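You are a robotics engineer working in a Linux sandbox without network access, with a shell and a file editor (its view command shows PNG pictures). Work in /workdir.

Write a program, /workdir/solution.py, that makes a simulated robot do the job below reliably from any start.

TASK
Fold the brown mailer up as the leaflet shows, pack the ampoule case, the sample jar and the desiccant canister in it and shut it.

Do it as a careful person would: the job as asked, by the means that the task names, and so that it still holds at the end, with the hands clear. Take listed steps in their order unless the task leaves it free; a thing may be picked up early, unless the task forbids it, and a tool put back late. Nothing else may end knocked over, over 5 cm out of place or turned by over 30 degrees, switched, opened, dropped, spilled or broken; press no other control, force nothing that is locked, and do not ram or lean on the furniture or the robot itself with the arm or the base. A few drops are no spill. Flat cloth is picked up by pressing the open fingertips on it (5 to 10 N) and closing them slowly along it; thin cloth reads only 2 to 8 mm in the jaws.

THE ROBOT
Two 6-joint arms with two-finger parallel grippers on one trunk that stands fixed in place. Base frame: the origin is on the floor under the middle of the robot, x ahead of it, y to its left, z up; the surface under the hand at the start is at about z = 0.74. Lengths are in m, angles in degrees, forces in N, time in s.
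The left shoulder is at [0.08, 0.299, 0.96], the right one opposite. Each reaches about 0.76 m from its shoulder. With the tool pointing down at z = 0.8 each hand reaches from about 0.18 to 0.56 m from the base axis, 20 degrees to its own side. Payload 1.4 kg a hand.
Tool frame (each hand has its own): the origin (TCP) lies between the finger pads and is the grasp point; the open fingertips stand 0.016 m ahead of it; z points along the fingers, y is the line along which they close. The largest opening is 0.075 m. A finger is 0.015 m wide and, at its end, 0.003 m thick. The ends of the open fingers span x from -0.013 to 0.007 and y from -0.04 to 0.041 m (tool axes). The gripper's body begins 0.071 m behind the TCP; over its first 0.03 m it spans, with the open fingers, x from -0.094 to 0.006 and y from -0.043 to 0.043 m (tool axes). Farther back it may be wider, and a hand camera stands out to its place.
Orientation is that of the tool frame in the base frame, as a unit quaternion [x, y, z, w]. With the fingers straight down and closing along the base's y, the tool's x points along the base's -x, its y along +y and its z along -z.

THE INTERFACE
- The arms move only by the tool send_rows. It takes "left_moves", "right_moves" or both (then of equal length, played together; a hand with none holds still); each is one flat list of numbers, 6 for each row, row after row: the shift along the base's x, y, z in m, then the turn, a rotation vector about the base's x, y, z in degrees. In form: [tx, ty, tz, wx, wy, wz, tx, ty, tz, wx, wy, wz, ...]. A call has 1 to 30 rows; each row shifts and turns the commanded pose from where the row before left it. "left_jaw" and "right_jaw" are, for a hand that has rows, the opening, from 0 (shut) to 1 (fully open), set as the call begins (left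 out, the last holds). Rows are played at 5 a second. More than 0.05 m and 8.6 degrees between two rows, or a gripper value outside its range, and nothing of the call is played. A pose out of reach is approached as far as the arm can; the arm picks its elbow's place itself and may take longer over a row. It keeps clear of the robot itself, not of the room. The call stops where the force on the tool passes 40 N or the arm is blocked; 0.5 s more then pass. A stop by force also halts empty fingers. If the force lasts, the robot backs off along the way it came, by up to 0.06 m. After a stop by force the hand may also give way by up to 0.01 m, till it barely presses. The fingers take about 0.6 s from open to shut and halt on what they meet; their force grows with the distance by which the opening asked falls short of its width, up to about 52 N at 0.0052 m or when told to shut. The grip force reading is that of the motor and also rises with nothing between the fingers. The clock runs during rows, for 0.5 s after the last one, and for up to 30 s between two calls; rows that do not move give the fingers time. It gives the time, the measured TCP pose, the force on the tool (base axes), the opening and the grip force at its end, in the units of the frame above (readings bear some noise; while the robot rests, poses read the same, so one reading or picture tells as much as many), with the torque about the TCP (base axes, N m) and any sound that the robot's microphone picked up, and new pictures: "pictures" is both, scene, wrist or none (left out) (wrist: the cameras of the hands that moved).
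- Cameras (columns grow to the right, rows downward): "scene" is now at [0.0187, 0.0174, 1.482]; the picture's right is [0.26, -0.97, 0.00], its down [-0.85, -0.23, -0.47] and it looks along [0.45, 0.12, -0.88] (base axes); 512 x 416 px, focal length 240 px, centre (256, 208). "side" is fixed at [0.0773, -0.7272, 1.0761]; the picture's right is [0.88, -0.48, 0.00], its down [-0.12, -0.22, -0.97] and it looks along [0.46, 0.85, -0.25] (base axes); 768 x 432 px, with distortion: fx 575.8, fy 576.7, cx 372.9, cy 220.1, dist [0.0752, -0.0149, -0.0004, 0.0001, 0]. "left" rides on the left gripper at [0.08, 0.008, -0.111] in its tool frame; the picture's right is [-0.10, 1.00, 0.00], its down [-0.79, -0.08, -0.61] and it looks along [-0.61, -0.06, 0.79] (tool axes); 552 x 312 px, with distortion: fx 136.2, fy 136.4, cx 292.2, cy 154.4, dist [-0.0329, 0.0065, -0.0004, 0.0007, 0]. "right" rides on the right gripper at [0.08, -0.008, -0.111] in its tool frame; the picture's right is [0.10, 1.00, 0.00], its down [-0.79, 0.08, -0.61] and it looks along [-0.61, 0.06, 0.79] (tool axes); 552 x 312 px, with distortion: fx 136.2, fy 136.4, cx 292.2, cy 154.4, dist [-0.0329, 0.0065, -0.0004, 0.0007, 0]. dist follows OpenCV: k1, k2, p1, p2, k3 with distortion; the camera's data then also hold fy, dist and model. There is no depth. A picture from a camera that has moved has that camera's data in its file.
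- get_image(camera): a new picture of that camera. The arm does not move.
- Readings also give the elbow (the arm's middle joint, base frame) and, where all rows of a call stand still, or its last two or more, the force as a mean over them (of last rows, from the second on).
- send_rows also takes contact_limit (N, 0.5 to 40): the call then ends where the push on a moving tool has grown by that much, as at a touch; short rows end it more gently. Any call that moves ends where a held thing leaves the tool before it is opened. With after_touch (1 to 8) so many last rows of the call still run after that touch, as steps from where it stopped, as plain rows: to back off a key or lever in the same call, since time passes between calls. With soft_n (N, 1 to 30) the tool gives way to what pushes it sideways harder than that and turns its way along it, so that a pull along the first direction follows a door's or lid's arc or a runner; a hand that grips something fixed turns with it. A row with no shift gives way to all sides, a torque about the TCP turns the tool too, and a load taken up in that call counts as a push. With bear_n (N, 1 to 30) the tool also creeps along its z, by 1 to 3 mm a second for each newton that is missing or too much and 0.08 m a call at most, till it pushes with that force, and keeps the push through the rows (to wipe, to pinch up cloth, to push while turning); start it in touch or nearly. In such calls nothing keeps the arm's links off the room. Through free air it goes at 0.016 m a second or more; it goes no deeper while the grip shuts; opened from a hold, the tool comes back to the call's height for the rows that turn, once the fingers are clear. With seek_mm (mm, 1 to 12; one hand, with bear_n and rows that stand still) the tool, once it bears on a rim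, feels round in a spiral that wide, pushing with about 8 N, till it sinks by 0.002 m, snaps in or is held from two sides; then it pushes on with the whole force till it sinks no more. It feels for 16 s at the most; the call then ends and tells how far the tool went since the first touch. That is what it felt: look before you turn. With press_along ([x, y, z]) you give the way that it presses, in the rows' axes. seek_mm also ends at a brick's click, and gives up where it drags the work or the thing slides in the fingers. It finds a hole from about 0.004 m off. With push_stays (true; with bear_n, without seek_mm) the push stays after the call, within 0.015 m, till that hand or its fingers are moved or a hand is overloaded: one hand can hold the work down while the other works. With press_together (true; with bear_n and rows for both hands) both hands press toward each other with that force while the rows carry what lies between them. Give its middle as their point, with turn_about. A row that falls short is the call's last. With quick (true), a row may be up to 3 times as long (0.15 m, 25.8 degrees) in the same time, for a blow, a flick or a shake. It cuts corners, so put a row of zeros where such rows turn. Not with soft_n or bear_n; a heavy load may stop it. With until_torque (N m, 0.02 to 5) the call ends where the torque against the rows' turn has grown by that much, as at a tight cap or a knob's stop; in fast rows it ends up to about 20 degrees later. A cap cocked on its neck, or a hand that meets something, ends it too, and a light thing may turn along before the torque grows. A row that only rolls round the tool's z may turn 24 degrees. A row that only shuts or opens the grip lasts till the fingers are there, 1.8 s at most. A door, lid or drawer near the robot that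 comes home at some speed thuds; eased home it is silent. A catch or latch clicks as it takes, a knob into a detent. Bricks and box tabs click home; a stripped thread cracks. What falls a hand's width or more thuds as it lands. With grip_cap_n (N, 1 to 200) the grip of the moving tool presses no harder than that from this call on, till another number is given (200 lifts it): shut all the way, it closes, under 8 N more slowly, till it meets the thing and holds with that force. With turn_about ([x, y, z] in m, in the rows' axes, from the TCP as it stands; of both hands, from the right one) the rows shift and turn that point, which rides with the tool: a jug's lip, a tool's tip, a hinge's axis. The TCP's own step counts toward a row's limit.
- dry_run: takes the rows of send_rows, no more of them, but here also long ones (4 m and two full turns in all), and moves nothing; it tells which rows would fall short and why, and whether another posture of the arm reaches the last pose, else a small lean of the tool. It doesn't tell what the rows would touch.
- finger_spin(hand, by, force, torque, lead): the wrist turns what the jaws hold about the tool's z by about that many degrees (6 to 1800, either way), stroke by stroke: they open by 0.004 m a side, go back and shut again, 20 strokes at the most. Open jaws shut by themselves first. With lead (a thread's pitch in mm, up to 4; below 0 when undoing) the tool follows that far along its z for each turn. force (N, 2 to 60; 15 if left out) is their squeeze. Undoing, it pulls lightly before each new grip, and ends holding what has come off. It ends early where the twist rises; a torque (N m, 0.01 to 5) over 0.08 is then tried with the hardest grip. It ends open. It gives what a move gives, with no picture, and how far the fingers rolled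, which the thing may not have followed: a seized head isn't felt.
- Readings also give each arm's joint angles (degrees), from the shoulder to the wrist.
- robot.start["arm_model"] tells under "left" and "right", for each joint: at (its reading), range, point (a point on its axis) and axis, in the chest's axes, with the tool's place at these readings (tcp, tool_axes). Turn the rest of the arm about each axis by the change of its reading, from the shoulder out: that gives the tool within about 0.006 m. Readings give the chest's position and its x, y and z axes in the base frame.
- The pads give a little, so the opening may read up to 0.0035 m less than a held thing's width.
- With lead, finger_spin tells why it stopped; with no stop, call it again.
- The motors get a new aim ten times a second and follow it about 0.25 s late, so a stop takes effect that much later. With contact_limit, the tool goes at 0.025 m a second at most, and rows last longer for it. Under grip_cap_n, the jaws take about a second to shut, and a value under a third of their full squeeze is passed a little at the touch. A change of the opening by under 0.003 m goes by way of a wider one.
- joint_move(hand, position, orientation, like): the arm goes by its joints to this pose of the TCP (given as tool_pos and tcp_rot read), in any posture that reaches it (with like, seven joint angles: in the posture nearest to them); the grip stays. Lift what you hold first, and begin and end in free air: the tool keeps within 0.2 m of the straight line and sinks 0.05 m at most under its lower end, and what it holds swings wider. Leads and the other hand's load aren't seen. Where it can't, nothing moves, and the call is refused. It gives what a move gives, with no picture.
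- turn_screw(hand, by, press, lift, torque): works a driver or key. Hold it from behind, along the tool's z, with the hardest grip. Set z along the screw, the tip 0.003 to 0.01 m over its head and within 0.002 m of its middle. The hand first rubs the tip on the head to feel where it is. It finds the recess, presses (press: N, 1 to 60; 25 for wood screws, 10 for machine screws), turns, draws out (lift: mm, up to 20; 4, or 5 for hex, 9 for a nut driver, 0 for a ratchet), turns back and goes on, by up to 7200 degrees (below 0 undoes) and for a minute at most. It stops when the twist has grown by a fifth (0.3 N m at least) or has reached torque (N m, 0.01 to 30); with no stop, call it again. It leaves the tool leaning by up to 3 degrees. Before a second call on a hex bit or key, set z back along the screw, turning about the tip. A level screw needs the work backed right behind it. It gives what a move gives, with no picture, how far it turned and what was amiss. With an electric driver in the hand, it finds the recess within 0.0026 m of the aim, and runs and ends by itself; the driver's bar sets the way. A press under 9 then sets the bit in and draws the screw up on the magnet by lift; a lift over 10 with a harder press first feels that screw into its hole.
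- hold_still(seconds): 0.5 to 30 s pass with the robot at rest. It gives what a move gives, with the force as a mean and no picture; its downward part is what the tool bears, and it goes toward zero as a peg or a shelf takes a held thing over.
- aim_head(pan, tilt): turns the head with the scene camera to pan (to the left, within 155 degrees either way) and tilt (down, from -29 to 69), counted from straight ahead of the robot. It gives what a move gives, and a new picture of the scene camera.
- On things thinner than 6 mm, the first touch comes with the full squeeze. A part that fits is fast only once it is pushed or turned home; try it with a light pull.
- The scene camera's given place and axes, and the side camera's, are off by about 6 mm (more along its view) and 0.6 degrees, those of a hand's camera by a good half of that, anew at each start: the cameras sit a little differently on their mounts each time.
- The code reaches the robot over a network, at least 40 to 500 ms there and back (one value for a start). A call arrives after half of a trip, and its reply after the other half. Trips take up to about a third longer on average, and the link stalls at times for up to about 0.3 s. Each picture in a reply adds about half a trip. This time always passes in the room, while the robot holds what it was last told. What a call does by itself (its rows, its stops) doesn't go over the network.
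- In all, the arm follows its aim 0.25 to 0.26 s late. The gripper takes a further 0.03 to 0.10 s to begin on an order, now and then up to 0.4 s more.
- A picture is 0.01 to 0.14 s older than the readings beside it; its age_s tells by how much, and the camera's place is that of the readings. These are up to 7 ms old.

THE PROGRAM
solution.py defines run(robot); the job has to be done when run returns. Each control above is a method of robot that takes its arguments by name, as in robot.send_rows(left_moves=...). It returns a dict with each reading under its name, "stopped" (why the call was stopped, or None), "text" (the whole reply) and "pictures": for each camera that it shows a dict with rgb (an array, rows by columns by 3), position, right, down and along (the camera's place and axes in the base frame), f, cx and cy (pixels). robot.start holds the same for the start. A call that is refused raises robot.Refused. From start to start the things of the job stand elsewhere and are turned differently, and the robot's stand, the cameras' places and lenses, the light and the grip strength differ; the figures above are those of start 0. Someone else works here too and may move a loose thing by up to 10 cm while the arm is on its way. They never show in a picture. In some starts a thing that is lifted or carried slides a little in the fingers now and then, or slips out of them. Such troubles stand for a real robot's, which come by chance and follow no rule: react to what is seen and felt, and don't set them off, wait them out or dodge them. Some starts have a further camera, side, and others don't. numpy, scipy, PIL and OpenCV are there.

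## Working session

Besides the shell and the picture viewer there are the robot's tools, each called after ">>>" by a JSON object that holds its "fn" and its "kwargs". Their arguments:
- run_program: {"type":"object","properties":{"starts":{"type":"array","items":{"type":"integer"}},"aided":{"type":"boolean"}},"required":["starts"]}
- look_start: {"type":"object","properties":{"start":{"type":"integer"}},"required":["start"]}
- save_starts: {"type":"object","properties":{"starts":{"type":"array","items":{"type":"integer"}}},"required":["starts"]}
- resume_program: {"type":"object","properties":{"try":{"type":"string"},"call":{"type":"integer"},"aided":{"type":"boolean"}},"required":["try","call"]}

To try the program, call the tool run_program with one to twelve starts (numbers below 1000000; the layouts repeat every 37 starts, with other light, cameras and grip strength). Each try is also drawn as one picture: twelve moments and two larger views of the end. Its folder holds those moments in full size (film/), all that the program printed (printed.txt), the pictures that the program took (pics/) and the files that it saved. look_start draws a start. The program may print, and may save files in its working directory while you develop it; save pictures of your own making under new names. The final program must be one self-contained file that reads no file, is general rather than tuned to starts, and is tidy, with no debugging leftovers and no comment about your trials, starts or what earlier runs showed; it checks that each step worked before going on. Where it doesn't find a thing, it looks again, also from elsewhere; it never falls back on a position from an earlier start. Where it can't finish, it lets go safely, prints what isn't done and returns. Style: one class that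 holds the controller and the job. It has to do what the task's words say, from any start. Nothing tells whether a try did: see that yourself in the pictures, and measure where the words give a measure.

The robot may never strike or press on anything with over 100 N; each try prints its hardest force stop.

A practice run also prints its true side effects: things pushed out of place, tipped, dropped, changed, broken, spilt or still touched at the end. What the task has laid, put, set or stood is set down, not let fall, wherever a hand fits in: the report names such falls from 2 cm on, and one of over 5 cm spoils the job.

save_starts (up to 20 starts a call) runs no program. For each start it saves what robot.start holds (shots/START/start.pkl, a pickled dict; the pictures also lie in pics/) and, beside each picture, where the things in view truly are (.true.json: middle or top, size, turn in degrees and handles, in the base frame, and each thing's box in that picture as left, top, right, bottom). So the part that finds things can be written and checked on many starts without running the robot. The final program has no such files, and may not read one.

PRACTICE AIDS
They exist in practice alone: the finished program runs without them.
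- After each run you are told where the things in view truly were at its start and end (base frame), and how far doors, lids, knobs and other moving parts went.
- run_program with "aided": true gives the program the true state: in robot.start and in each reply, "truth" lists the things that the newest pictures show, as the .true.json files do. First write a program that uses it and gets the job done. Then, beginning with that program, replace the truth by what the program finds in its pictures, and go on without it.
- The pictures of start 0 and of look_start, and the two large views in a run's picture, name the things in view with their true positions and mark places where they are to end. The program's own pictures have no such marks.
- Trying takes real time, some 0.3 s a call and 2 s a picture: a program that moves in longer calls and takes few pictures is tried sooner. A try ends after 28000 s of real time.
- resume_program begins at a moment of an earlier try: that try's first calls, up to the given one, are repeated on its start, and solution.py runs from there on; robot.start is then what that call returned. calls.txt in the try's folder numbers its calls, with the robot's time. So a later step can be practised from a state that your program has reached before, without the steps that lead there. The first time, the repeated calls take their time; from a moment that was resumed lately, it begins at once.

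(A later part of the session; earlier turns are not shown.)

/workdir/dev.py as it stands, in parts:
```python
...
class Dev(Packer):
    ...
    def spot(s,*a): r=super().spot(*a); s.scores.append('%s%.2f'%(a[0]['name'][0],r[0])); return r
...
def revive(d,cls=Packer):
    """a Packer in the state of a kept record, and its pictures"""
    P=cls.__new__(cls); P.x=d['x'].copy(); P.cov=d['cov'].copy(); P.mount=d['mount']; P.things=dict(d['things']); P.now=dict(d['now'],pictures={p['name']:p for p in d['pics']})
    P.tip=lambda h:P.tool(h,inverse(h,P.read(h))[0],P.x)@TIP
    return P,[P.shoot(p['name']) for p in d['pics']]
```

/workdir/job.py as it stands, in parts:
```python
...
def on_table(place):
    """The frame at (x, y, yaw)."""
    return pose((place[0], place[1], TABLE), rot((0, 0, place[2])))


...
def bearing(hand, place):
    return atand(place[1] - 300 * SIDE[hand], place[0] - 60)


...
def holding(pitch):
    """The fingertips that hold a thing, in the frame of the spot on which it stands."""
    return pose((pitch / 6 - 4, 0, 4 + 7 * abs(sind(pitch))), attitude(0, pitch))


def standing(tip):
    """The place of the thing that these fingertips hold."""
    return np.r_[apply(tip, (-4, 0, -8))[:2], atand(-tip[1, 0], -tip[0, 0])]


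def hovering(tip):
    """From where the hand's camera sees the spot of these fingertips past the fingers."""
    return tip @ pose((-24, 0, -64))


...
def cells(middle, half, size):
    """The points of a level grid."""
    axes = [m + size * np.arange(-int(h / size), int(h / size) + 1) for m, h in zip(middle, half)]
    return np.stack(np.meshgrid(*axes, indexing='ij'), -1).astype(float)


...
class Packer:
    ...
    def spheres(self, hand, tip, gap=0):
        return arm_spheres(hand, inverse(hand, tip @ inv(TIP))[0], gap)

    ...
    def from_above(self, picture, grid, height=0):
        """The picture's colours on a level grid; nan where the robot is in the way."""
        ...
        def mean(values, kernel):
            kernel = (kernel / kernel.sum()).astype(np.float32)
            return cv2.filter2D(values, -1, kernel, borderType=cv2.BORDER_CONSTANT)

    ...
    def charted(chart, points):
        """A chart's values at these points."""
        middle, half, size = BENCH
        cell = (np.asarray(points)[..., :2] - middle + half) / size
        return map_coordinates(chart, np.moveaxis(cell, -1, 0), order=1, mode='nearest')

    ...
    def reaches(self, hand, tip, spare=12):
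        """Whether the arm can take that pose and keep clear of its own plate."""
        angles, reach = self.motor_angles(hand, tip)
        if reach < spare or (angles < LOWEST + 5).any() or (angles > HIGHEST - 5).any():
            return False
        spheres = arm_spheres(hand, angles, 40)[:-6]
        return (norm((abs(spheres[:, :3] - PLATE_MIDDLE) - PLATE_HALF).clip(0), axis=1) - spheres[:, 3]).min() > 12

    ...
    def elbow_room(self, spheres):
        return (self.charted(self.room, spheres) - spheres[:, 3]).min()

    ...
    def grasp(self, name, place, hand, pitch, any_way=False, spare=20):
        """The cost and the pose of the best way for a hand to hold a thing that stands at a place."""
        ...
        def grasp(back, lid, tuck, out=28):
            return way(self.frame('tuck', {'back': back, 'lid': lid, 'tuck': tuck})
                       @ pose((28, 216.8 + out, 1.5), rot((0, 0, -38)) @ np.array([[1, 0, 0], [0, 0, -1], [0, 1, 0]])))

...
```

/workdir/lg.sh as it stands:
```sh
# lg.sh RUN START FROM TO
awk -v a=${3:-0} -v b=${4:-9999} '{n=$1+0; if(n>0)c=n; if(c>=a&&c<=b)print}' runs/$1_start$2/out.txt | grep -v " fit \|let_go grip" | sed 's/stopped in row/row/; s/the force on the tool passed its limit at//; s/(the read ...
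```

```bash
cd /workdir; W=220 sh lg.sh 077 42 0 200 | sed 's/ jar=[^ ]*//; s/ can=[^ ]*//; s/ cas=[^ ]*//' | tail -32; echo; W=200 sh lg.sh 077 39 0 200 | sed 's/ jar=[^ ]*//; s/ can=[^ ]*//; s/ cas=[^ ]*//' | grep -B14 -A22 "Setback with the front"
```

```text
== stage 1 call 7 t=29
-- setting the ampoule case aside call 7 t=29 cpu=17
10 find case r0.90 567,-138,84 err 3,-5,0
11 take R 248,126,46 e0,1,1 F0,0,0 g58 
11 find case r0.82 566,-136,85 err 2,-3,1
12 take R 247,125,8 e-1,0,1 F0,0,0 g58 
13 take grip 29.5
14 set_down/fly R 435,110,33 e2,1,1 F0,-1,1 g30
15 set_down R 435,105,4 e2,-4,-3 F0,0,-2 g30
16 set_down R 434,107,5 e1,-2,-2 F0,0,1 g30
17 set_down grip 46.3
18 set_down R 436,102,71 e2,-2,-4 F0,-1,2 g46 
19 find case s0.67 l0.30 r0.94 533,-322,-3 err 2,0,0
20 SEE 474,125,-97 err 1,2,0 s:251/256/281 l:222/224/286 r:217/222/289 1.6s 
== stage 2 call 20 t=80
-- laying out the blank call 20 t=80 cpu=23
22 drag L -121,0,6 e1,0,3 F0,0,-6 R 122,-1,5 e0,-1,0 F0,0,-4 
23 drag L -39,66,8 e2,-5,4 F1,4,-7 R 59,-147,-1 e-6,2,-4 F-1,-1,-3 Rfe=-15 Rrim=1 M=443,98,-145/0
24 drag L -40,67,8 e1,-4,4 F1,5,-7 R 59,-147,-1 e-6,2,-4 F-1,-1,-3 
25 drag L -40,78,9 e1,7,4 F1,3,-6 R 59,-147,-1 e-6,2,-5 F0,-1,-3 Rfe=-16
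26 drag L -40,78,8 e1,7,4 F1,3,-6 R 61,-148,-1 e-4,2,-5 F1,-2,-2 Rfe=-18
27 drag L -118,-6,49 e-1,-2,-1 F0,1,-1 R 126,3,48 e-1,2,-1 F0,0,0 Rfe=-5 M=443,97,-144/0
28 lay_out/stand_by L -118,8,83 e-67,170,-47 F-22,-21,-23 R 127,3,86 e41,-268,-44 F0,0,0 
!! Setback with laying out the blank: the right hand fell short of its aim
29 let_go L -118,-6,90 e0,-14,7 F0,0,0 
!! Setback with laying out the blank: the left hand fell short of its aim
30 lay_out/park L -114,7,106 e-165,206,-214 F-9,-16,35 R 128,4,91 e-99,-354,-229 F0,0,0 
!! Setback with laying out the blank: the right hand fell short of its aim
!! Gave up: lost track of laying out the blank. Not done: laying out the blank, raising the front and back walls, turning the mailer, folding in the ears and locking the sides, packing the things, folding the wings, shut
31 let_go L -114,-7,138 e0,-14,31 F0,0,0 
!! The hands could not be taken clear: the left hand fell short of its aim.
END call 31 t=105 cpu=25 

51 crease_front/release L 31,-71,36 e1,1,2 F0,0,-3 back=-1 front=16 Lout=0 lid=11 Rout=0 M=403,117,176/0
52 SEE 401,118,176 err -2,1,0 front=12(16) Lfe=3(0) Rfe=1(0) lid=11(11) back=-1(-1) s:277/281/286 l:175/181/278 r:162/165/277 3.0s 
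-- the front wall call 52 t=141 cpu=29
54 fold_front/press R 29,18,5 e-1,2,0 F1,0,-20 back=0
55 fold_front L 33,-99,9 e3,0,-3 F0,0,0 front=18
56 overfold/bend L 32,-89,32 e2,6,3 F0,0,3 front=42
57 overfold/bend L 33,-79,41 e3,-6,-5 F-1,5,2 front=58
58 overfold/bend L 32,-62,47 e2,-3,-3 F-1,6,1 front=81
59 overfold/bend L 32,-40,45 e2,0,-3 F-1,5,0 front=109
60 overfold/bend L 32,-24,36 e2,-2,-3 F0,4,-2 front=131
61 overfold L 32,-20,32 e2,-3,-4 F0,7,-7 front=139 Lfe=-7 Rfe=-7
62 overfold L 31,-15,27 e1,-3,-4 F0,13,-18 front=147 Lfe=-27 Rfe=-27
65 STOP overfold row 7 (right hand): the arm was blocked
65 overfold L 28,-72,44 e-2,0,0 F0,0,0 front=96 Lfe=-43 Rfe=-43 M=403,116,176/0
!! Setback with the front wall: row 7 (right hand): the arm was blocked
66 let_go L 28,-72,44 e0,0,0 F0,0,0 
69 let_go R 34,9,1 e0,0,0 F0,0,1 
71 let_go/release R 34,51,22 e1,8,-10 F0,-1,3 
72 look_at/stand_by L 14,-170,130 e1,0,0 F0,0,1 R -22,297,124 e1,8,-6 F4,0,9 
74 settle l 0,0,0 r 0,1,0 
77 SEE 401,117,176 err -2,1,0 front=95(96) Lfe=-37(-43) Rfe=-44(-43) lid=11(11) back=-0(0) s:278/289/294 l:203/205/320 r:163/170/289 2.3s 
-- the back wall call 77 t=192 cpu=32
79 under_lid/press L 30,-22,3 e0,0,0 F0,0,-14 
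80 under_lid R 33,250,6 e3,0,-2 F0,0,0 
81 fold_back R 30,93,137 e0,2,-3 F0,-2,0 back=16 lid=82 tuck=3
82 fold_back R 31,198,25 e1,-2,0 F0,2,1 back=3 lid=37 tuck=1
83 fold_back R 30,154,40 e0,2,-1 F0,-1,0 back=5 lid=48 M=403,118,177/0
84 fold_back R 30,112,8 e0,12,-9 F0,-5,0 back=9 lid=51 M=403,120,177/0
85 overfold/bend R 31,104,27 e1,13,-12 F-1,-8,4 back=31 lid=42
86 overfold/bend R 31,78,50 e1,-8,7 F0,-3,4 back=64
87 overfold/bend R 32,57,56 e2,2,2 F-1,-7,-1 back=86 lid=17 tuck=0
88 overfold/bend R 32,31,52 e2,-2,3 F0,-5,-3 back=112 lid=-20 tuck=-1
89 overfold/bend R 32,19,45 e2,-2,4 F0,-5,-6 back=126 lid=-38
90 overfold R 32,12,41 e2,-2,3 F-1,-8,-9 back=135 lid=-53
91 overfold R 31,5,35 e1,-5,2 F1,-12,-24 back=146 Lbe=-24 lid=-70 Rbe=-24
94 overfold R 31,74,40 e1,2,-4 F0,0,0 back=93 Lbe=-44 lid=-49 Rbe=-44
95 fold_back R 29,290,58 e-1,0,-2 F0,0,0 back=90
```

```bash
cd /workdir; grep PLACES runs/077_start*/out.txt; python - <<'EOF'
import pickle
L=pickle.load(open('runs/077_start42/log.pkl','rb'))
for n,name,k,r in L:
    if n>=27: print(n,name,{a:(len(b)//6 if 'moves' in a else b) for a,b in k.items()}); print('   ',[l[:260] for l in r['text'].split('\n') if any(w in l for w in('short','reach','near','stopped'))]); print('   ',r['left_joint angles'],r['right_joint angles'],r['left_tool_pos'],r['right_tool_pos'])
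EOF
```

```text
runs/077_start38/out.txt:PLACES [372 100 180] [422  55 -90]
runs/077_start39/out.txt:PLACES [408 120 172] [422  55 -90]
runs/077_start41/out.txt:PLACES [408 160 172] [422  55 -90]
runs/077_start42/out.txt:PLACES [444 120 188] [422  55 -90]
runs/077_start43/out.txt:PLACES [372 120 172] [422  55 -90]
runs/077_start44/out.txt:PLACES [432 160 180] [422  55 -90]
runs/077_start45/out.txt:PLACES [384 100 180] [422  55 -90]
runs/077_start46/out.txt:PLACES [384 160 180] [422  55 -90]
runs/077_start47/out.txt:PLACES [408 100 180] [422  55 -90]
runs/077_start48/out.txt:PLACES [396 120 172] [422  55 -90]
runs/077_start50/out.txt:PLACES [396 100 172] [422  55 -90]
runs/077_start51/out.txt:PLACES [372 100 180] [422  55 -90]
27 send_rows {'pictures': 'none', 'left_moves': 4, 'right_moves': 4}
    []
    [15.0, 65.4, 0.0, 44.1, 61.5, 87.5, -2.1] [56.1, 53.1, 0.0, 66.3, 53.7, 89.2, 4.5] [0.546, 0.1638, 0.8002] [0.3115, 0.0848, 0.8067]
28 send_rows {'pictures': 'both', 'left_moves': 13, 'right_moves': 13}
    ['left hand out of reach, approached as far as the arm can: row 2 (row 2: the arm would meet the other arm; short by 0.009 m and 1.0 degrees)', 'right hand out of reach, approached as far as the arm can: row 2 (row 2: the arm would meet the other arm; short by 0.022 m and 0.0 degrees)']
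    [15.0, 66.6, 0.0, 32.7, 72.5, 87.6, -2.2] [56.1, 50.6, 0.0, 62.1, 60.6, 89.2, 4.5] [0.546, 0.1642, 0.8407] [0.3108, 0.0832, 0.8447]
29 send_rows {'pictures': 'none', 'left_moves': 8}
    ['left hand out of reach, approached as far as the arm can: row 1 (row 1: the arm would meet the other arm; short by 0.028 m and 6.0 degrees)']
    [15.0, 66.5, 0.0, 32.7, 72.5, 87.6, -2.2] [56.1, 50.6, 0.0, 62.1, 60.6, 89.2, 4.5] [0.5459, 0.1639, 0.8409] [0.311, 0.0831, 0.8447]
30 send_rows {'pictures': 'none', 'left_moves': 14, 'right_moves': 14}
    ['right hand out of reach, approached as far as the arm can: row 1 (row 1: the arm would meet the other arm; short by 0.035 m and 1.0 degrees)']
    [15.1, 63.9, 0.0, 26.9, 79.2, 87.5, -2.2] [56.1, 50.5, 0.0, 61.3, 61.8, 89.2, 4.5] [0.5426, 0.1641, 0.889] [0.3101, 0.0821, 0.8492]
31 send_rows {'pictures': 'none', 'left_moves': 10}
    ["left hand out of reach, approached as far as the arm can: row 1 (row 1: the arm can't take that pose from this posture; short by 0.038 m and 2.0 degrees)"]
    [15.1, 64.6, 0.0, 25.4, 80.0, 87.6, -2.2] [56.1, 50.5, 0.0, 61.3, 61.8, 89.2, 4.5] [0.5429, 0.1641, 0.8888] [0.3102, 0.0821, 0.8493]
```

View /workdir/runs/077_start42/film.png

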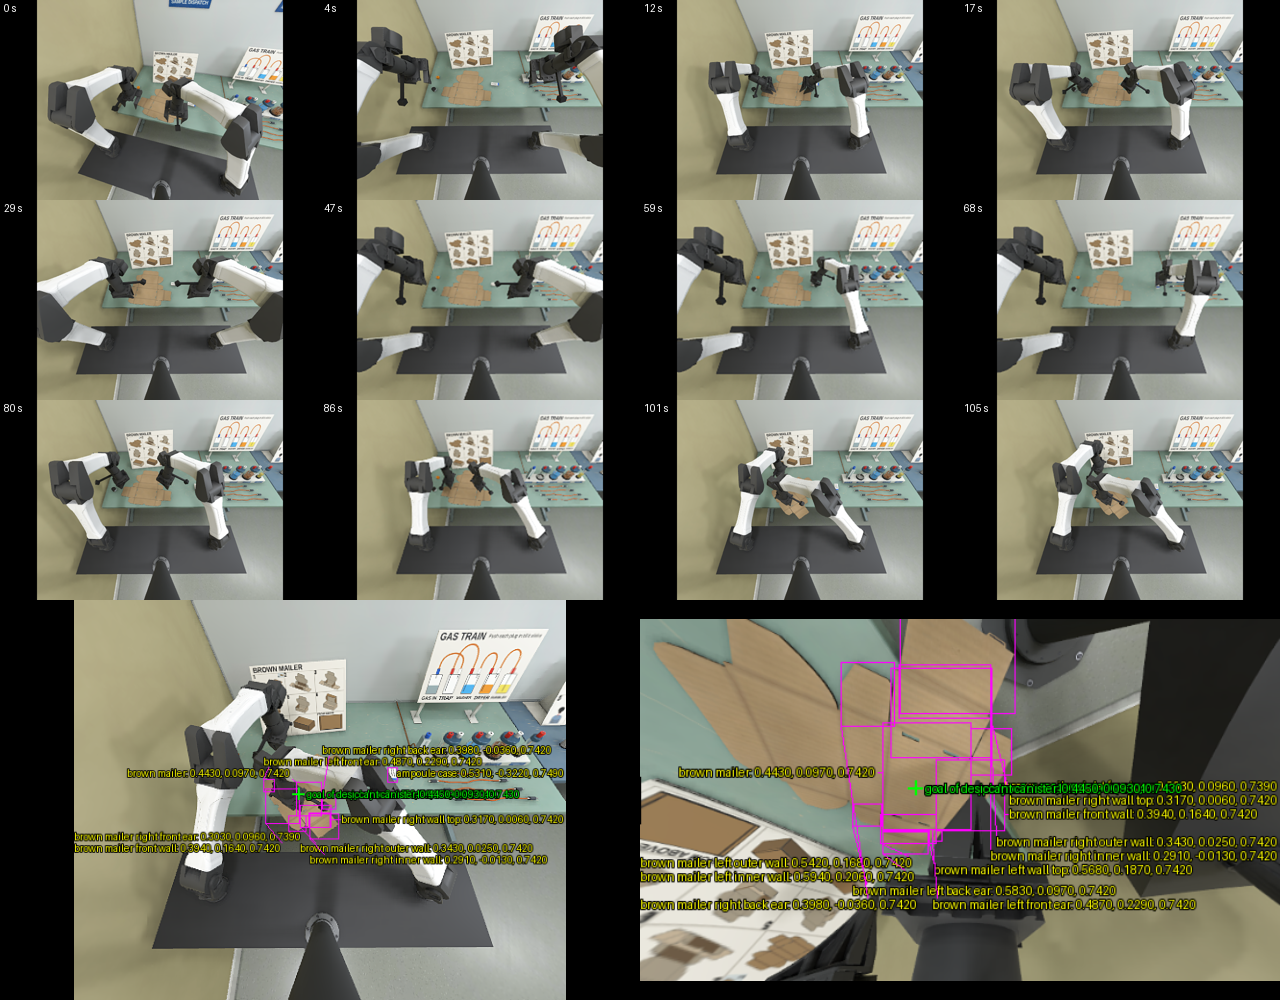

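```bash
cd /workdir; ls runs/077_start42/ | head -30; python - <<'EOF'
import pickle,numpy as np
from job import *
for s in (38,39,41,42,43,44,45,46,47,48,50,51):
    import glob
    f=sorted(glob.glob(f'runs/077_start{s}/st*.pkl'),key=lambda a:int(a.split('st')[-1][:-4]))[-1]
    d=pickle.load(open(f,'rb'))
    e=[400-Packer.charted(d['footing'],[(400,y)])[0] for y in (-300,0,100,300)]
    xs=np.arange(450,840,4.); r=[xs[np.argmax(Packer.charted(d['room'],np.c_[xs,0*xs+y])<0)] for y in (-200,-100,0,100,200,300)]
    print(s,np.round(e),r,d['across'])
EOF
```

```text
calls.txt
data.pkl
film
film.png
log.pkl
out.txt
pics
printed.txt
solution.py
st0.pkl
st20.pkl
st31.pkl
st7.pkl
38 [233. 228. 226. 230.] [np.float64(734.0), np.float64(730.0), np.float64(726.0), np.float64(718.0), np.float64(778.0), np.float64(450.0)] [372 100 180]
39 [195. 200. 201. 205.] [np.float64(658.0), np.float64(658.0), np.float64(650.0), np.float64(646.0), np.float64(646.0), np.float64(450.0)] [408 120 172]
41 [189. 190. 191. 191.] [np.float64(450.0), np.float64(450.0), np.float64(662.0), np.float64(654.0), np.float64(658.0), np.float64(658.0)] [408 160 172]
42 [257. 291. 303. 325.] [np.float64(450.0), np.float64(822.0), np.float64(810.0), np.float64(794.0), np.float64(782.0), np.float64(802.0)] [444 120 188]
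43 [147. 152. 153. 157.] [np.float64(450.0), np.float64(630.0), np.float64(618.0), np.float64(618.0), np.float64(614.0), np.float64(610.0)] [372 120 172]
44 [232. 254. 261. 276.] [np.float64(450.0), np.float64(714.0), np.float64(734.0), np.float64(746.0), np.float64(762.0), np.float64(450.0)] [432 160 180]
45 [228. 217. 213. 223.] [np.float64(686.0), np.float64(694.0), np.float64(706.0), np.float64(714.0), np.float64(450.0), np.float64(450.0)] [384 100 180]
46 [244. 244. 244. 244.] [np.float64(450.0), np.float64(714.0), np.float64(718.0), np.float64(722.0), np.float64(730.0), np.float64(738.0)] [384 160 180]
47 [289. 287. 287. 285.] [np.float64(450.0), np.float64(754.0), np.float64(754.0), np.float64(754.0), np.float64(750.0), np.float64(450.0)] [408 100 180]
48 [200. 203. 204. 206.] [np.float64(790.0), np.float64(622.0), np.float64(634.0), np.float64(646.0), np.float64(654.0), np.float64(450.0)] [396 120 172]
50 [195. 200. 202. 205.] [np.float64(678.0), np.float64(674.0), np.float64(666.0), np.float64(666.0), np.float64(670.0), np.float64(450.0)] [396 100 172]
51 [239. 244. 246. 249.] [np.float64(686.0), np.float64(698.0), np.float64(710.0), np.float64(726.0), np.float64(738.0), np.float64(450.0)] [372 100 180]
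```

```bash
cd /workdir; W=190 sh lg.sh 077 43 60 100 | sed 's/ jar=[^ ]*//; s/ can=[^ ]*//; s/ cas=[^ ]*//; s/ [LR]\(out\|rim\|inn\)=[^ ]*//g' | head -40;  W=190 sh lg.sh 077 43 305 360 | sed 's/ jar=[^ ]*//; s/ can=[^ ]*//; s/ cas=[^ ]*//'
```

```text
61 under_lid/press L 30,-71,5 e0,1,0 F0,-1,-19 
62 lift_end R 32,271,2 e2,1,2 F0,-9,-3 
63 lift_end R 28,198,111 e-2,-17,-7 F0,-3,0 back=-2 front=1 lid=3 M=374,119,176/1
64 lift_end R 31,284,28 e1,1,-2 F0,0,1 
65 lift_end R 30,272,1 e0,2,1 F0,-10,-3 
66 lift_end R 29,225,113 e-1,10,-5 F1,-8,-3 back=5 front=0 lid=39 tuck=6 M=374,119,176/0
67 lift_end R 29,286,23 e-1,3,-2 F0,-1,1 back=0 lid=15 tuck=1
68 under_lid R 32,251,6 e2,1,-2 F0,-1,0 
69 crease_front R 28,23,255 e-2,4,-4 F0,-3,1 back=35 front=34 lid=35 tuck=2 M=374,128,176/34
70 crease_front R 29,281,56 e-1,0,-1 F0,0,0 back=12 front=9 lid=15 tuck=1 M=374,119,176/9
71 crease_front/release L 29,-71,35 e-1,1,0 F0,0,-2 back=10 front=10 lid=14 M=373,118,176/8
72 look_at/stand_by L 11,-170,129 e0,-1,-1 F0,0,1 R -24,288,130 e-4,-1,0 F1,0,1 M=373,119,176/0
72 SEE 369,119,176 err -4,0,0 front=8(10) Lfe=0(0) Rfe=1(0) lid=18(14) back=7(10) s:251/253/286 l:186/196/283 r:146/153/255 3.5s 
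-- the front wall call 72 t=183 cpu=34
74 under_lid/press L 30,-72,4 e0,0,0 F0,0,-19 front=8 M=374,119,176/8
75 under_lid R 31,250,6 e1,0,-2 F0,0,0 
76 crease_front R 29,21,255 e-1,2,-5 F0,-2,1 back=36 front=34 lid=34 tuck=2 M=374,128,176/34
77 crease_front R 30,283,55 e0,1,-2 F0,-1,0 back=14 front=9 lid=15 tuck=1 M=374,119,176/9
78 crease_front/release L 31,-68,35 e1,4,1 F0,-1,1 back=10 front=10 lid=14 M=373,117,176/9
79 look_at/stand_by L 13,-170,128 e1,0,-2 F0,0,1 R -22,290,129 e-2,1,-1 F0,0,1 back=11 M=373,118,176/0
79 SEE 368,118,176 err -5,0,0 front=11(10) Lfe=-1(0) Rfe=0(0) lid=16(14) back=9(11) s:253/253/286 l:186/194/283 r:159/161/255 3.0s 
-- the front wall call 79 t=206 cpu=38
81 fold_front/press R 32,15,6 e2,-1,1 F0,-1,-21 front=11
82 fold_front L 32,-102,7 e2,-3,-4 F0,1,0 front=14
83 overfold/bend L 32,-94,28 e2,1,-1 F0,2,4 front=36
84 overfold/bend L 32,-81,40 e2,-3,-4 F0,4,3 front=54
85 overfold/bend L 31,-63,47 e1,-1,-3 F0,5,2 front=80
86 overfold/bend L 31,-42,45 e1,-2,-3 F0,5,0 front=105
87 overfold/bend L 31,-25,36 e1,-2,-3 F-1,4,-2 front=131
88 overfold L 31,-20,33 e1,-4,-3 F0,8,-8 front=138 Lfe=-7 Rfe=-7
89 overfold L 31,-14,27 e1,-1,-4 F0,12,-18 front=147 Lfe=-27 lid=13 Rfe=-27 M=373,116,176/0
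92 overfold L 31,-72,44 e1,0,0 F-1,0,0 front=96 Lfe=-43 Rfe=-43
93 fold_front L 30,-85,79 e0,0,-1 F0,-1,1 
94 fold_front/release R 33,35,24 e3,-3,-2 F-1,1,0 M=373,116,176/4
95 look_at/stand_by L 10,-170,128 e-1,0,-2 F1,0,1 R -20,290,128 e0,0,-2 F0,0,1 M=373,115,176/11
95 SEE 370,116,176 err -3,1,0 front=101(96) Lfe=-3(-43) Rfe=-43(-43) lid=13(13) back=-0(11) s:247/289/341 l:85/110/324 r:102/111/282 3.8s 
-- the back wall call 95 t=249 cpu=43
97 under_lid/press L 29,-22,4 e-1,0,1 F0,0,-15 front=95 M=373,116,176/0
98 under_lid R 33,250,6 e3,0,-2 F0,1,0 
99 fold_back R 29,92,143 e-1,1,3 F0,-3,-1 back=43 lid=51
305 set_down/fly L -36,13,34 e1,-1,0 F0,0,0 g36
306 set_down L -37,11,7 e0,-3,-2 F0,0,-2 g36 lid=-50
307 set_down L -35,13,7 e2,-1,-1 F-1,0,1 g36
308 set_down grip 52.4
309 set_down L -37,25,121 e0,1,-1 F0,0,0 g52 
310 find jar s0.58 l0.92 r0.59 459,96,-5 err -1,2
311 pack/stand_by L -171,-1,129 e-1,0,-1 F0,0,1 g52 R 170,1,130 e-1,1,0 F0,0,0 g46 back=89
311 SEE 438,58,-90 err -3,-1,0 s:278/296/360 l:65/80/325 r:122/151/368 1.7s 
== stage 7 call 311 t=731
-- creasing the wings call 311 t=731 cpu=80
313 crease_wings L -105,102,97 e1,-2,-3 F0,0,0 g44 R 107,104,99 e1,0,-1 F-1,1,0 g44 
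314 crease_wings L -103,97,107 e-1,0,-2 F1,1,-1 g2 R 102,97,111 e-1,1,2 F0,0,-1 g2 Lwin=24 lid=-49 Rwin=23 M=443,61,-92/0
315 crease_wings/pinch grip 2.4 1.9 
316 crease_wings L -96,93,114 e0,2,-1 F-1,-1,0 g2 R 71,91,123 e-3,2,5 F0,0,0 g2 back=90 Lwin=51 lid=-48 Rwin=108 M=446,62,-92/0
317 crease_wings L -74,87,117 e0,-2,-1 F0,0,-1 g2 R 97,91,117 e1,0,2 F-1,2,-1 g2 Lwin=110 lid=-50 Rwin=49 M=442,61,-92/0
318 crease_wings L -98,90,115 e-3,0,-1 F0,0,1 g2 R 93,91,119 e-1,0,3 F-1,2,-3 g2 back=89 Lwin=57 lid=-49 Rwin=53 M=443,62,-92/0
319 crease_wings grip 29.9 29.8
320 crease_wings L -120,65,139 e0,-2,-3 F0,-1,1 g30 R 120,68,140 e1,1,-2 F0,0,0 g30 
321 SEE 438,61,-92 err -5,-1,0 Lwin=-1(57) Rwin=61(53) lid=-51 s:269/296/361 l:135/144/354 r:124/148/348 2.4s 
-- creasing the wings call 321 t=760 cpu=84
323 crease_wings L -105,105,94 e1,-1,-4 F0,0,0 g44 R 105,105,98 e-1,-1,1 F0,0,1 g44 
324 crease_wings L -102,97,102 e0,-2,-5 F0,0,0 R 102,100,104 e0,1,-3 F0,0,0 
325 crease_wings/pinch grip 0.0 0.3 
!! Setback with creasing the wings: the fingers did not meet the card
326 let_go L -102,95,98 e0,-2,-4 F0,-1,0 
329 let_go R 103,102,105 e1,2,1 F0,0,0 
332 SEE 439,61,-92 err -4,-1,0 Lwin=-1(57) Rwin=43(53) lid=-53 s:275/306/361 l:147/166/354 r:142/153/348 2.3s 
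-- creasing the wings call 332 t=779 cpu=87
334 crease_wings L -105,106,93 e1,-2,-3 F0,0,0 g44 R 105,108,96 e-1,0,1 F0,0,1 g44 
335 crease_wings L -101,98,101 e1,-3,-4 F0,0,0 R 103,102,103 e1,1,-2 F0,-1,0 
336 crease_wings/pinch grip 0.1 0.0 
!! Setback with creasing the wings: the fingers did not meet the card
337 let_go L -99,96,97 e2,-2,-4 F-1,-1,0 
340 let_go R 103,102,102 e1,0,-1 F0,-1,-1 
343 SEE 439,61,-92 err -4,-1,0 Lwin=16(57) Rwin=43(53) lid=-50 s:278/307/361 l:156/175/355 r:162/176/346 2.5s 
!! Gave up: could not manage creasing the wings. Not done: folding the wings, shutting the lid.
344 let_go L -170,-5,125 e0,0,-2 F0,-1,2 
347 let_go R 172,5,128 e-1,1,-1 F0,-1,1 
END call 350 t=813 cpu=90 
```

```bash
cd /workdir; W=190 sh lg.sh 077 48 290 335 | sed 's/ jar=[^ ]*//; s/ cas=[^ ]*//' | tail -42; echo;  W=190 sh lg.sh 077 51 290 312 | sed 's/ jar=[^ ]*//; s/ cas=[^ ]*//'
```

```text
290 squeeze_side L -92,-3,5 e-2,-3,1 F-3,0,-22 g9 
290 squeeze_side L -92,-3,5 e-2,-3,1 F-3,0,-22 g9 
291 squeeze_side L -89,-1,4 e1,-1,-1 F0,0,0 g9 
292 squeeze_side grip 29.9 
294 leave_floor R 49,-10,86 e7,-6,-9 F0,0,2 
295 look_at_side/stand_by L -172,-13,127 e-2,-2,-3 F0,0,2 g30 R 183,7,123 e5,-4,-7 F0,-2,4 
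297 settle l 0,0,0 r 0,0,0 
300 SEE 434,62,-94 err 5,1,0 Lout=88(90) Lrim=85(85) Linn=92(95) s:302/352/389 l:139/150/359 r:158/168/327 3.8s 
== stage 6 call 300 t=728
-- packing the ampoule case call 300 t=728 cpu=76
302 find case r0.96 324,-319,-4 err 4,3,0
303 take R 388,-88,43 e1,-2,-1 F0,0,0 g58 
303 find case r0.96 323,-318,-4 err 3,4,0
304 take R 388,-88,5 e1,-2,-1 F0,0,0 g58 
305 take grip 29.4
306 stow/fly R 175,-5,39 e0,-3,-1 F0,0,1 g29
307 set_down/fly R 40,-1,32 e0,1,-1 F0,0,0 g29
308 set_down R 43,-4,6 e3,-2,-3 F0,-1,-1 g29
309 set_down R 41,-2,8 e1,0,-1 F0,-1,1 g29
310 set_down grip 46.5
311 set_down R 41,9,124 e1,1,3 F0,0,0 g46 
312 find case s-0.29 l0.92 r0.94 438,20,-2 err 10,0,2
-- packing the desiccant canister call 312 t=758 cpu=79
314 STOP take/fly row 16 (left hand): the arm was blocked
314 take/fly L -333,-180,110 e21,6,37 F0,0,0 g58 
!! Setback with packing the desiccant canister: row 16 (left hand): the arm was blocked
315 let_go L -333,-180,110 e0,0,0 F0,0,0 g58 
318 let_go R 360,-82,320 e-1,0,0 F0,0,0 g46 
322 find canister s1.01 l1.09 r-0.12 271,422,87 err 2,-2
-- packing the desiccant canister call 322 t=772 cpu=80
325 settle l 0,0,0 r 0,0,0 
326 STOP take/fly row 20 (left hand): the arm was blocked (hand on something outside)
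326 take/fly L -333,-177,118 e24,11,44 F0,0,0 g58 
!! Setback with packing the desiccant canister: row 20 (left hand): the arm was blocked (hand on something outside)
327 let_go L -333,-177,118 e0,0,0 F0,0,0 g58 
330 let_go R 360,-80,318 e0,0,0 F0,0,0 g46 
334 find canister s1.02 l1.10 r-0.12 271,421,87 err 2,-3
-- packing the desiccant canister call 334 t=789 cpu=81

290 find canister s0.82 l0.05 r-0.12 283,314,0 err 0,-3
-- packing the desiccant canister call 290 t=699 cpu=79
292 find canister l0.15 NOT
!! Setback with packing the desiccant canister: the desiccant canister is not where it was
293 let_go L -249,-146,72 e1,-4,0 F0,0,0 g58 
296 let_go R 345,-110,314 e-3,2,-4 F1,-1,2 g46 
300 find canister s0.75 l0.03 r-0.12 283,316,0 err 0,-1
-- packing the desiccant canister call 300 t=708 cpu=80
302 find canister l0.15 NOT
!! Setback with packing the desiccant canister: the desiccant canister is not where it was
303 let_go L -252,-141,71 e0,-2,-1 F0,0,1 g58 
306 let_go R 348,-110,317 e-1,2,-1 F0,0,1 g46 
310 find canister s0.80 l0.04 r-0.12 283,316,0 err 0,-1
-- packing the desiccant canister call 310 t=716 cpu=80
312 find canister l0.15 NOT
!! Setback with packing the desiccant canister: the desiccant canister is not where it was
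```

View /workdir/runs/077_start48/film.png

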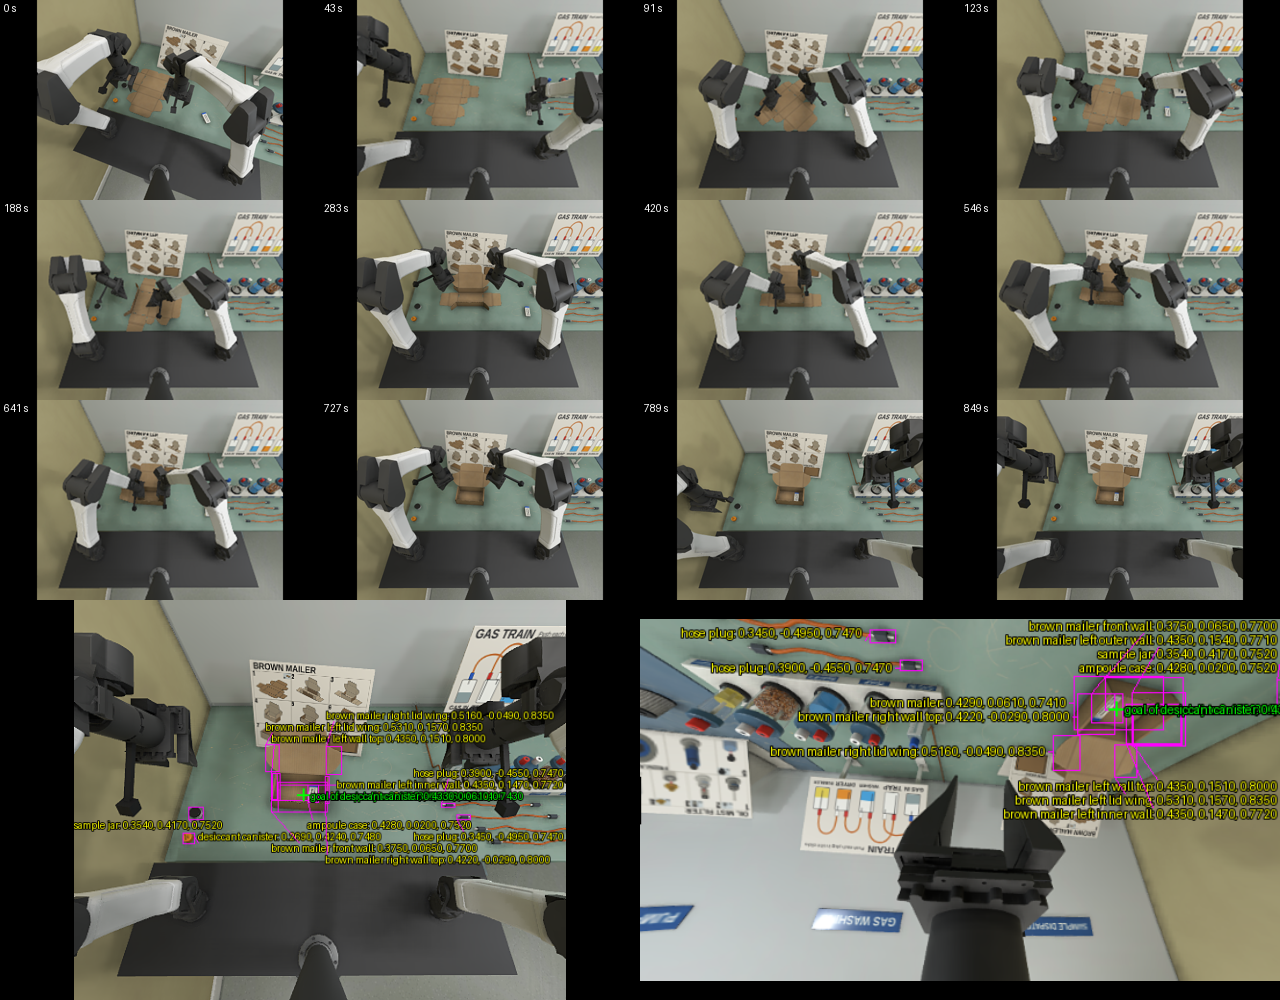

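```bash
cd /workdir; cat > t31.py <<'EOF'
import pickle,sys,glob
from dev import *
def load(run,n):
    d=pickle.load(open(f'runs/{run}/st{n}.pkl','rb')); P=Packer.__new__(Packer); P.__dict__.update(d); P.now=dict(d['last'],pictures={}); return P
if __name__=='__main__':
  for run,n in (('077_start48',312),('077_start51',290)):
    P=load(run,n); name='desiccant canister'; place=P.things[name]; print(run,place,P.things, 'wall y',[ (x,np.arange(300,680,4)[np.argmax(P.charted(P.room,np.c_[np.full(95,x),np.arange(300,680,4)])<0)]) for x in (130,200,270,350,450)])
    for pitch in (12,0,-12,-25):
        ahead=bearing('left',place); out=[]
        for h in ahead+np.arange(-150,151,30):
            tip=on_table((*place[:2],h))@holding(pitch)
            ok=P.reaches('left',tip,20),P.reaches('left',hovering(tip),20)
            out.append('%d:%s/%d/%d'%(h,'%d%d'%ok,P.elbow_room(P.spheres('left',tip,58)[:-12]),P.elbow_room(P.spheres('left',hovering(tip),58))))
        c,t=P.grasp(name,place,'left',pitch)
        print(pitch,' '.join(out),'->',round(c,1),None if t is None else standing(t))
  D=pickle.load(open('runs/077_start51/data.pkl','rb'))
  d=[d for d in D if d['kind']=='find' and d['n']==292][0]; cv2.imwrite('v/a.png',cv2.resize(d['pics'][0]['rgb'][...,::-1],None,fx=2,fy=2))
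EOF
python t31.py
```

```text
077_start48 [272.3 419.6  56.4] {'ampoule case': array([438.3,  19.7,  -2.2]), 'desiccant canister': array([272.3, 419.6,  56.4]), 'sample jar': array([354.4, 416.6, -46.3])} wall y [(130, np.int64(484)), (200, np.int64(484)), (270, np.int64(484)), (350, np.int64(484)), (450, np.int64(484))]
12 -120:00/-54/-45 -90:00/-75/-64 -60:11/-64/-55 -30:11/-25/-17 0:01/-1/0 29:01/-6/-11 59:11/-15/-28 89:11/-9/-21 119:11/-15/-27 149:00/-5/-10 179:00/0/-1 -> 43.4 [272.3 419.8  89.4]
0 -120:00/-33/-8 -90:11/-50/-26 -60:11/-43/-20 -30:11/-9/2 0:11/1/3 29:11/-21/-33 59:11/-44/-66 89:11/-51/-78 119:11/-47/-72 149:01/-28/-48 179:00/-5/-8 -> 42.0 [272.3 419.6  -0.6]
-12 -120:00/-5/26 -90:11/-20/18 -60:11/-14/17 -30:11/5/23 0:11/3/3 29:11/-41/-60 59:11/-75/-108 89:11/-90/-130 119:11/-83/-119 149:01/-55/-79 179:00/-9/-15 -> 52.8 [271.9 419.8 -30.6]
-25 -120:00/23/65 -90:11/15/64 -60:11/14/57 -30:11/22/46 0:11/3/3 29:11/-57/-81 59:11/-104/-147 89:11/-125/-176 119:11/-115/-162 149:00/-77/-108 179:00/-13/-23 -> 48.8 [271.3 420.2 -30.6]
077_start51 [283.1 314.1   0. ] {'ampoule case': array([438.9,  20.9,  -1. ]), 'desiccant canister': array([283.1, 314.1,   0. ]), 'sample jar': array([553.6, 397.3,  36.1])} wall y [(130, np.int64(480)), (200, np.int64(480)), (270, np.int64(476)), (350, np.int64(476)), (450, np.int64(476))]
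12 -146:00/85/90 -116:00/42/51 -86:11/26/36 -56:11/44/53 -26:01/86/91 3:01/99/99 33:01/89/83 63:11/81/72 93:11/86/76 123:00/82/74 153:00/95/93 -> 8.5 [283.3 313.9 -56.4]
0 -146:00/98/112 -116:11/64/85 -86:11/50/74 -56:11/64/81 -26:11/97/108 3:11/99/97 33:11/77/64 63:11/62/41 93:11/65/39 123:11/65/46 153:00/88/78 -> 16.5 [283.1 314.1   3.6]
-12 -146:00/114/118 -116:11/89/122 -86:11/78/115 -56:11/85/115 -26:11/110/122 3:11/98/96 33:11/67/46 63:11/37/0 93:11/26/-16 123:11/38/0 153:00/73/52 -> 28.5 [282.7 314.    3.6]
-25 -146:00/127/112 -116:10/119/152 -86:11/112/150 -56:11/112/147 -26:11/121/142 3:11/97/94 33:11/49/20 63:11/4/-47 93:11/-12/-71 123:00/2/-47 153:00/55/19 -> 41.5 [282.  314.    3.6]
```

View /workdir/v/a.png

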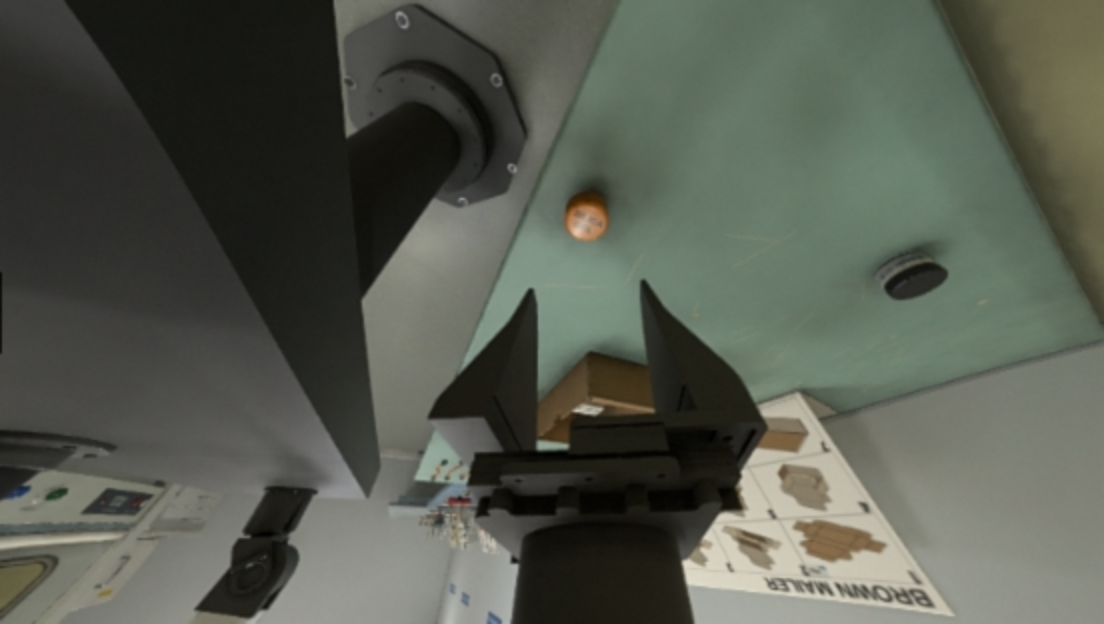

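```bash
cd /workdir; cat > t32.py <<'EOF'
from dev import *
D=pickle.load(open('runs/077_start51/data.pkl','rb'))
d=[d for d in D if d['kind']=='find' and d['n']==292][0]
P,pics=revive(d); p=pics[0]
grid=cells(d['near'][:2],(60,60),1.5); tone=P.from_above(p,grid,11)
print(P.spot(p,d['name'],grid), d['C'][d['name']])
np.set_printoptions(precision=2,linewidth=250)
for k in range(3): print(tone[40,24:58:2,k])
print(tone[24:58:2,40,1]); print(np.isfinite(tone[...,0]).mean())
im=np.nan_to_num(tone*(150,150,100)+128).clip(0,255).astype(np.uint8); cv2.imwrite('v/a.png',cv2.resize(im[...,::-1],None,fx=5,fy=5,interpolation=0))
import glob
for f in sorted(glob.glob('runs/077_start*/out.txt')):
    print(f[10:17],' | '.join(' '.join(w for w in l.split()[2:] if w[0] in 'slr' and w[1] in '-0123456789' or w=='NOT') for l in open(f) if ' find canister' in l)[:230])
EOF
python t32.py
```

```text
(np.float32(0.14958206), array([277.1, 315.6,   0. ])) [283. 317.   8.   1.   0.]
[0.01 0.1  0.3  0.38 0.36 0.32 0.33 0.34 0.35 0.42 0.49 0.58 0.63 0.42 0.14 0.05 0.06]
[-0.04 -0.    0.09  0.09  0.05  0.01  0.02  0.04  0.05  0.13  0.26  0.55  0.93  0.43  0.12  0.06  0.03]
[ 0.1   0.06  0.11  0.28  0.28  0.21  0.21  0.19  0.06  0.08  0.02 -0.24 -0.77 -0.94 -0.81 -0.58 -0.45]
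[-0.05 -0.    0.64  0.48  0.21  0.07  0.02  0.01  0.05  0.09  0.13  0.19  0.2   0.01 -0.01 -0.01 -0.02]
1.0
tart38/ s0.99
tart39/ s0.94 | l1.14 | l1.04 | s0.93 l1.13 r-0.12 | l1.13 | l1.06 | s0.71 l1.15 r1.05
tart41/ s0.90 | l0.94 | l0.52 NOT | s0.79 l1.12 r-0.12 | l1.13 | l1.06 | s0.76 l1.12 r1.04
tart42/ s0.68 | s-0.12 l0.96 r-0.12
tart43/ s1.00 | l1.16 | l1.09 | s0.94 l1.16 r-0.12 | l1.15 | l1.13 | s0.70 l1.17 r0.94
tart44/ s0.86 | l1.13 | l1.11 | s0.54 l1.17 r1.02
tart45/ s0.68 | s0.53 l1.08 r-0.12 | l1.09 | l1.01 | s0.68 l1.14 r0.97 | l1.14 | l1.07 | s0.67 l1.17 r1.06
tart46/ s0.93 | l1.08 | l0.94 | s0.94 l1.09 r0.92 | l1.08 | l0.95 | s0.96 l1.08 r0.91 | l1.14 | l1.06 | s0.15 l1.15 r0.76
tart47/ s0.91 | l1.07 | l0.86 | s0.91 l1.10 r0.93 | l1.09 | l0.78 | s0.47 l1.18 r1.03
tart48/ s1.04 | s1.01 l1.09 r-0.12 | s1.02 l1.10 r-0.12 | s1.01 l1.10 r-0.12 | s1.02 l1.10 r-0.12 | s1.02 l1.10 r-0.12
tart50/ s0.76 | l1.12 | l1.07 | s0.75 l1.15 r0.54
tart51/ s0.97 | l0.14 NOT | s0.76 l0.06 r-0.12 | l0.14 NOT | s0.82 l0.05 r-0.12 | l0.15 NOT | s0.75 l0.03 r-0.12 | l0.15 NOT | s0.80 l0.04 r-0.12 | l0.15 NOT | s0.82 l0.04 r-0.12
```

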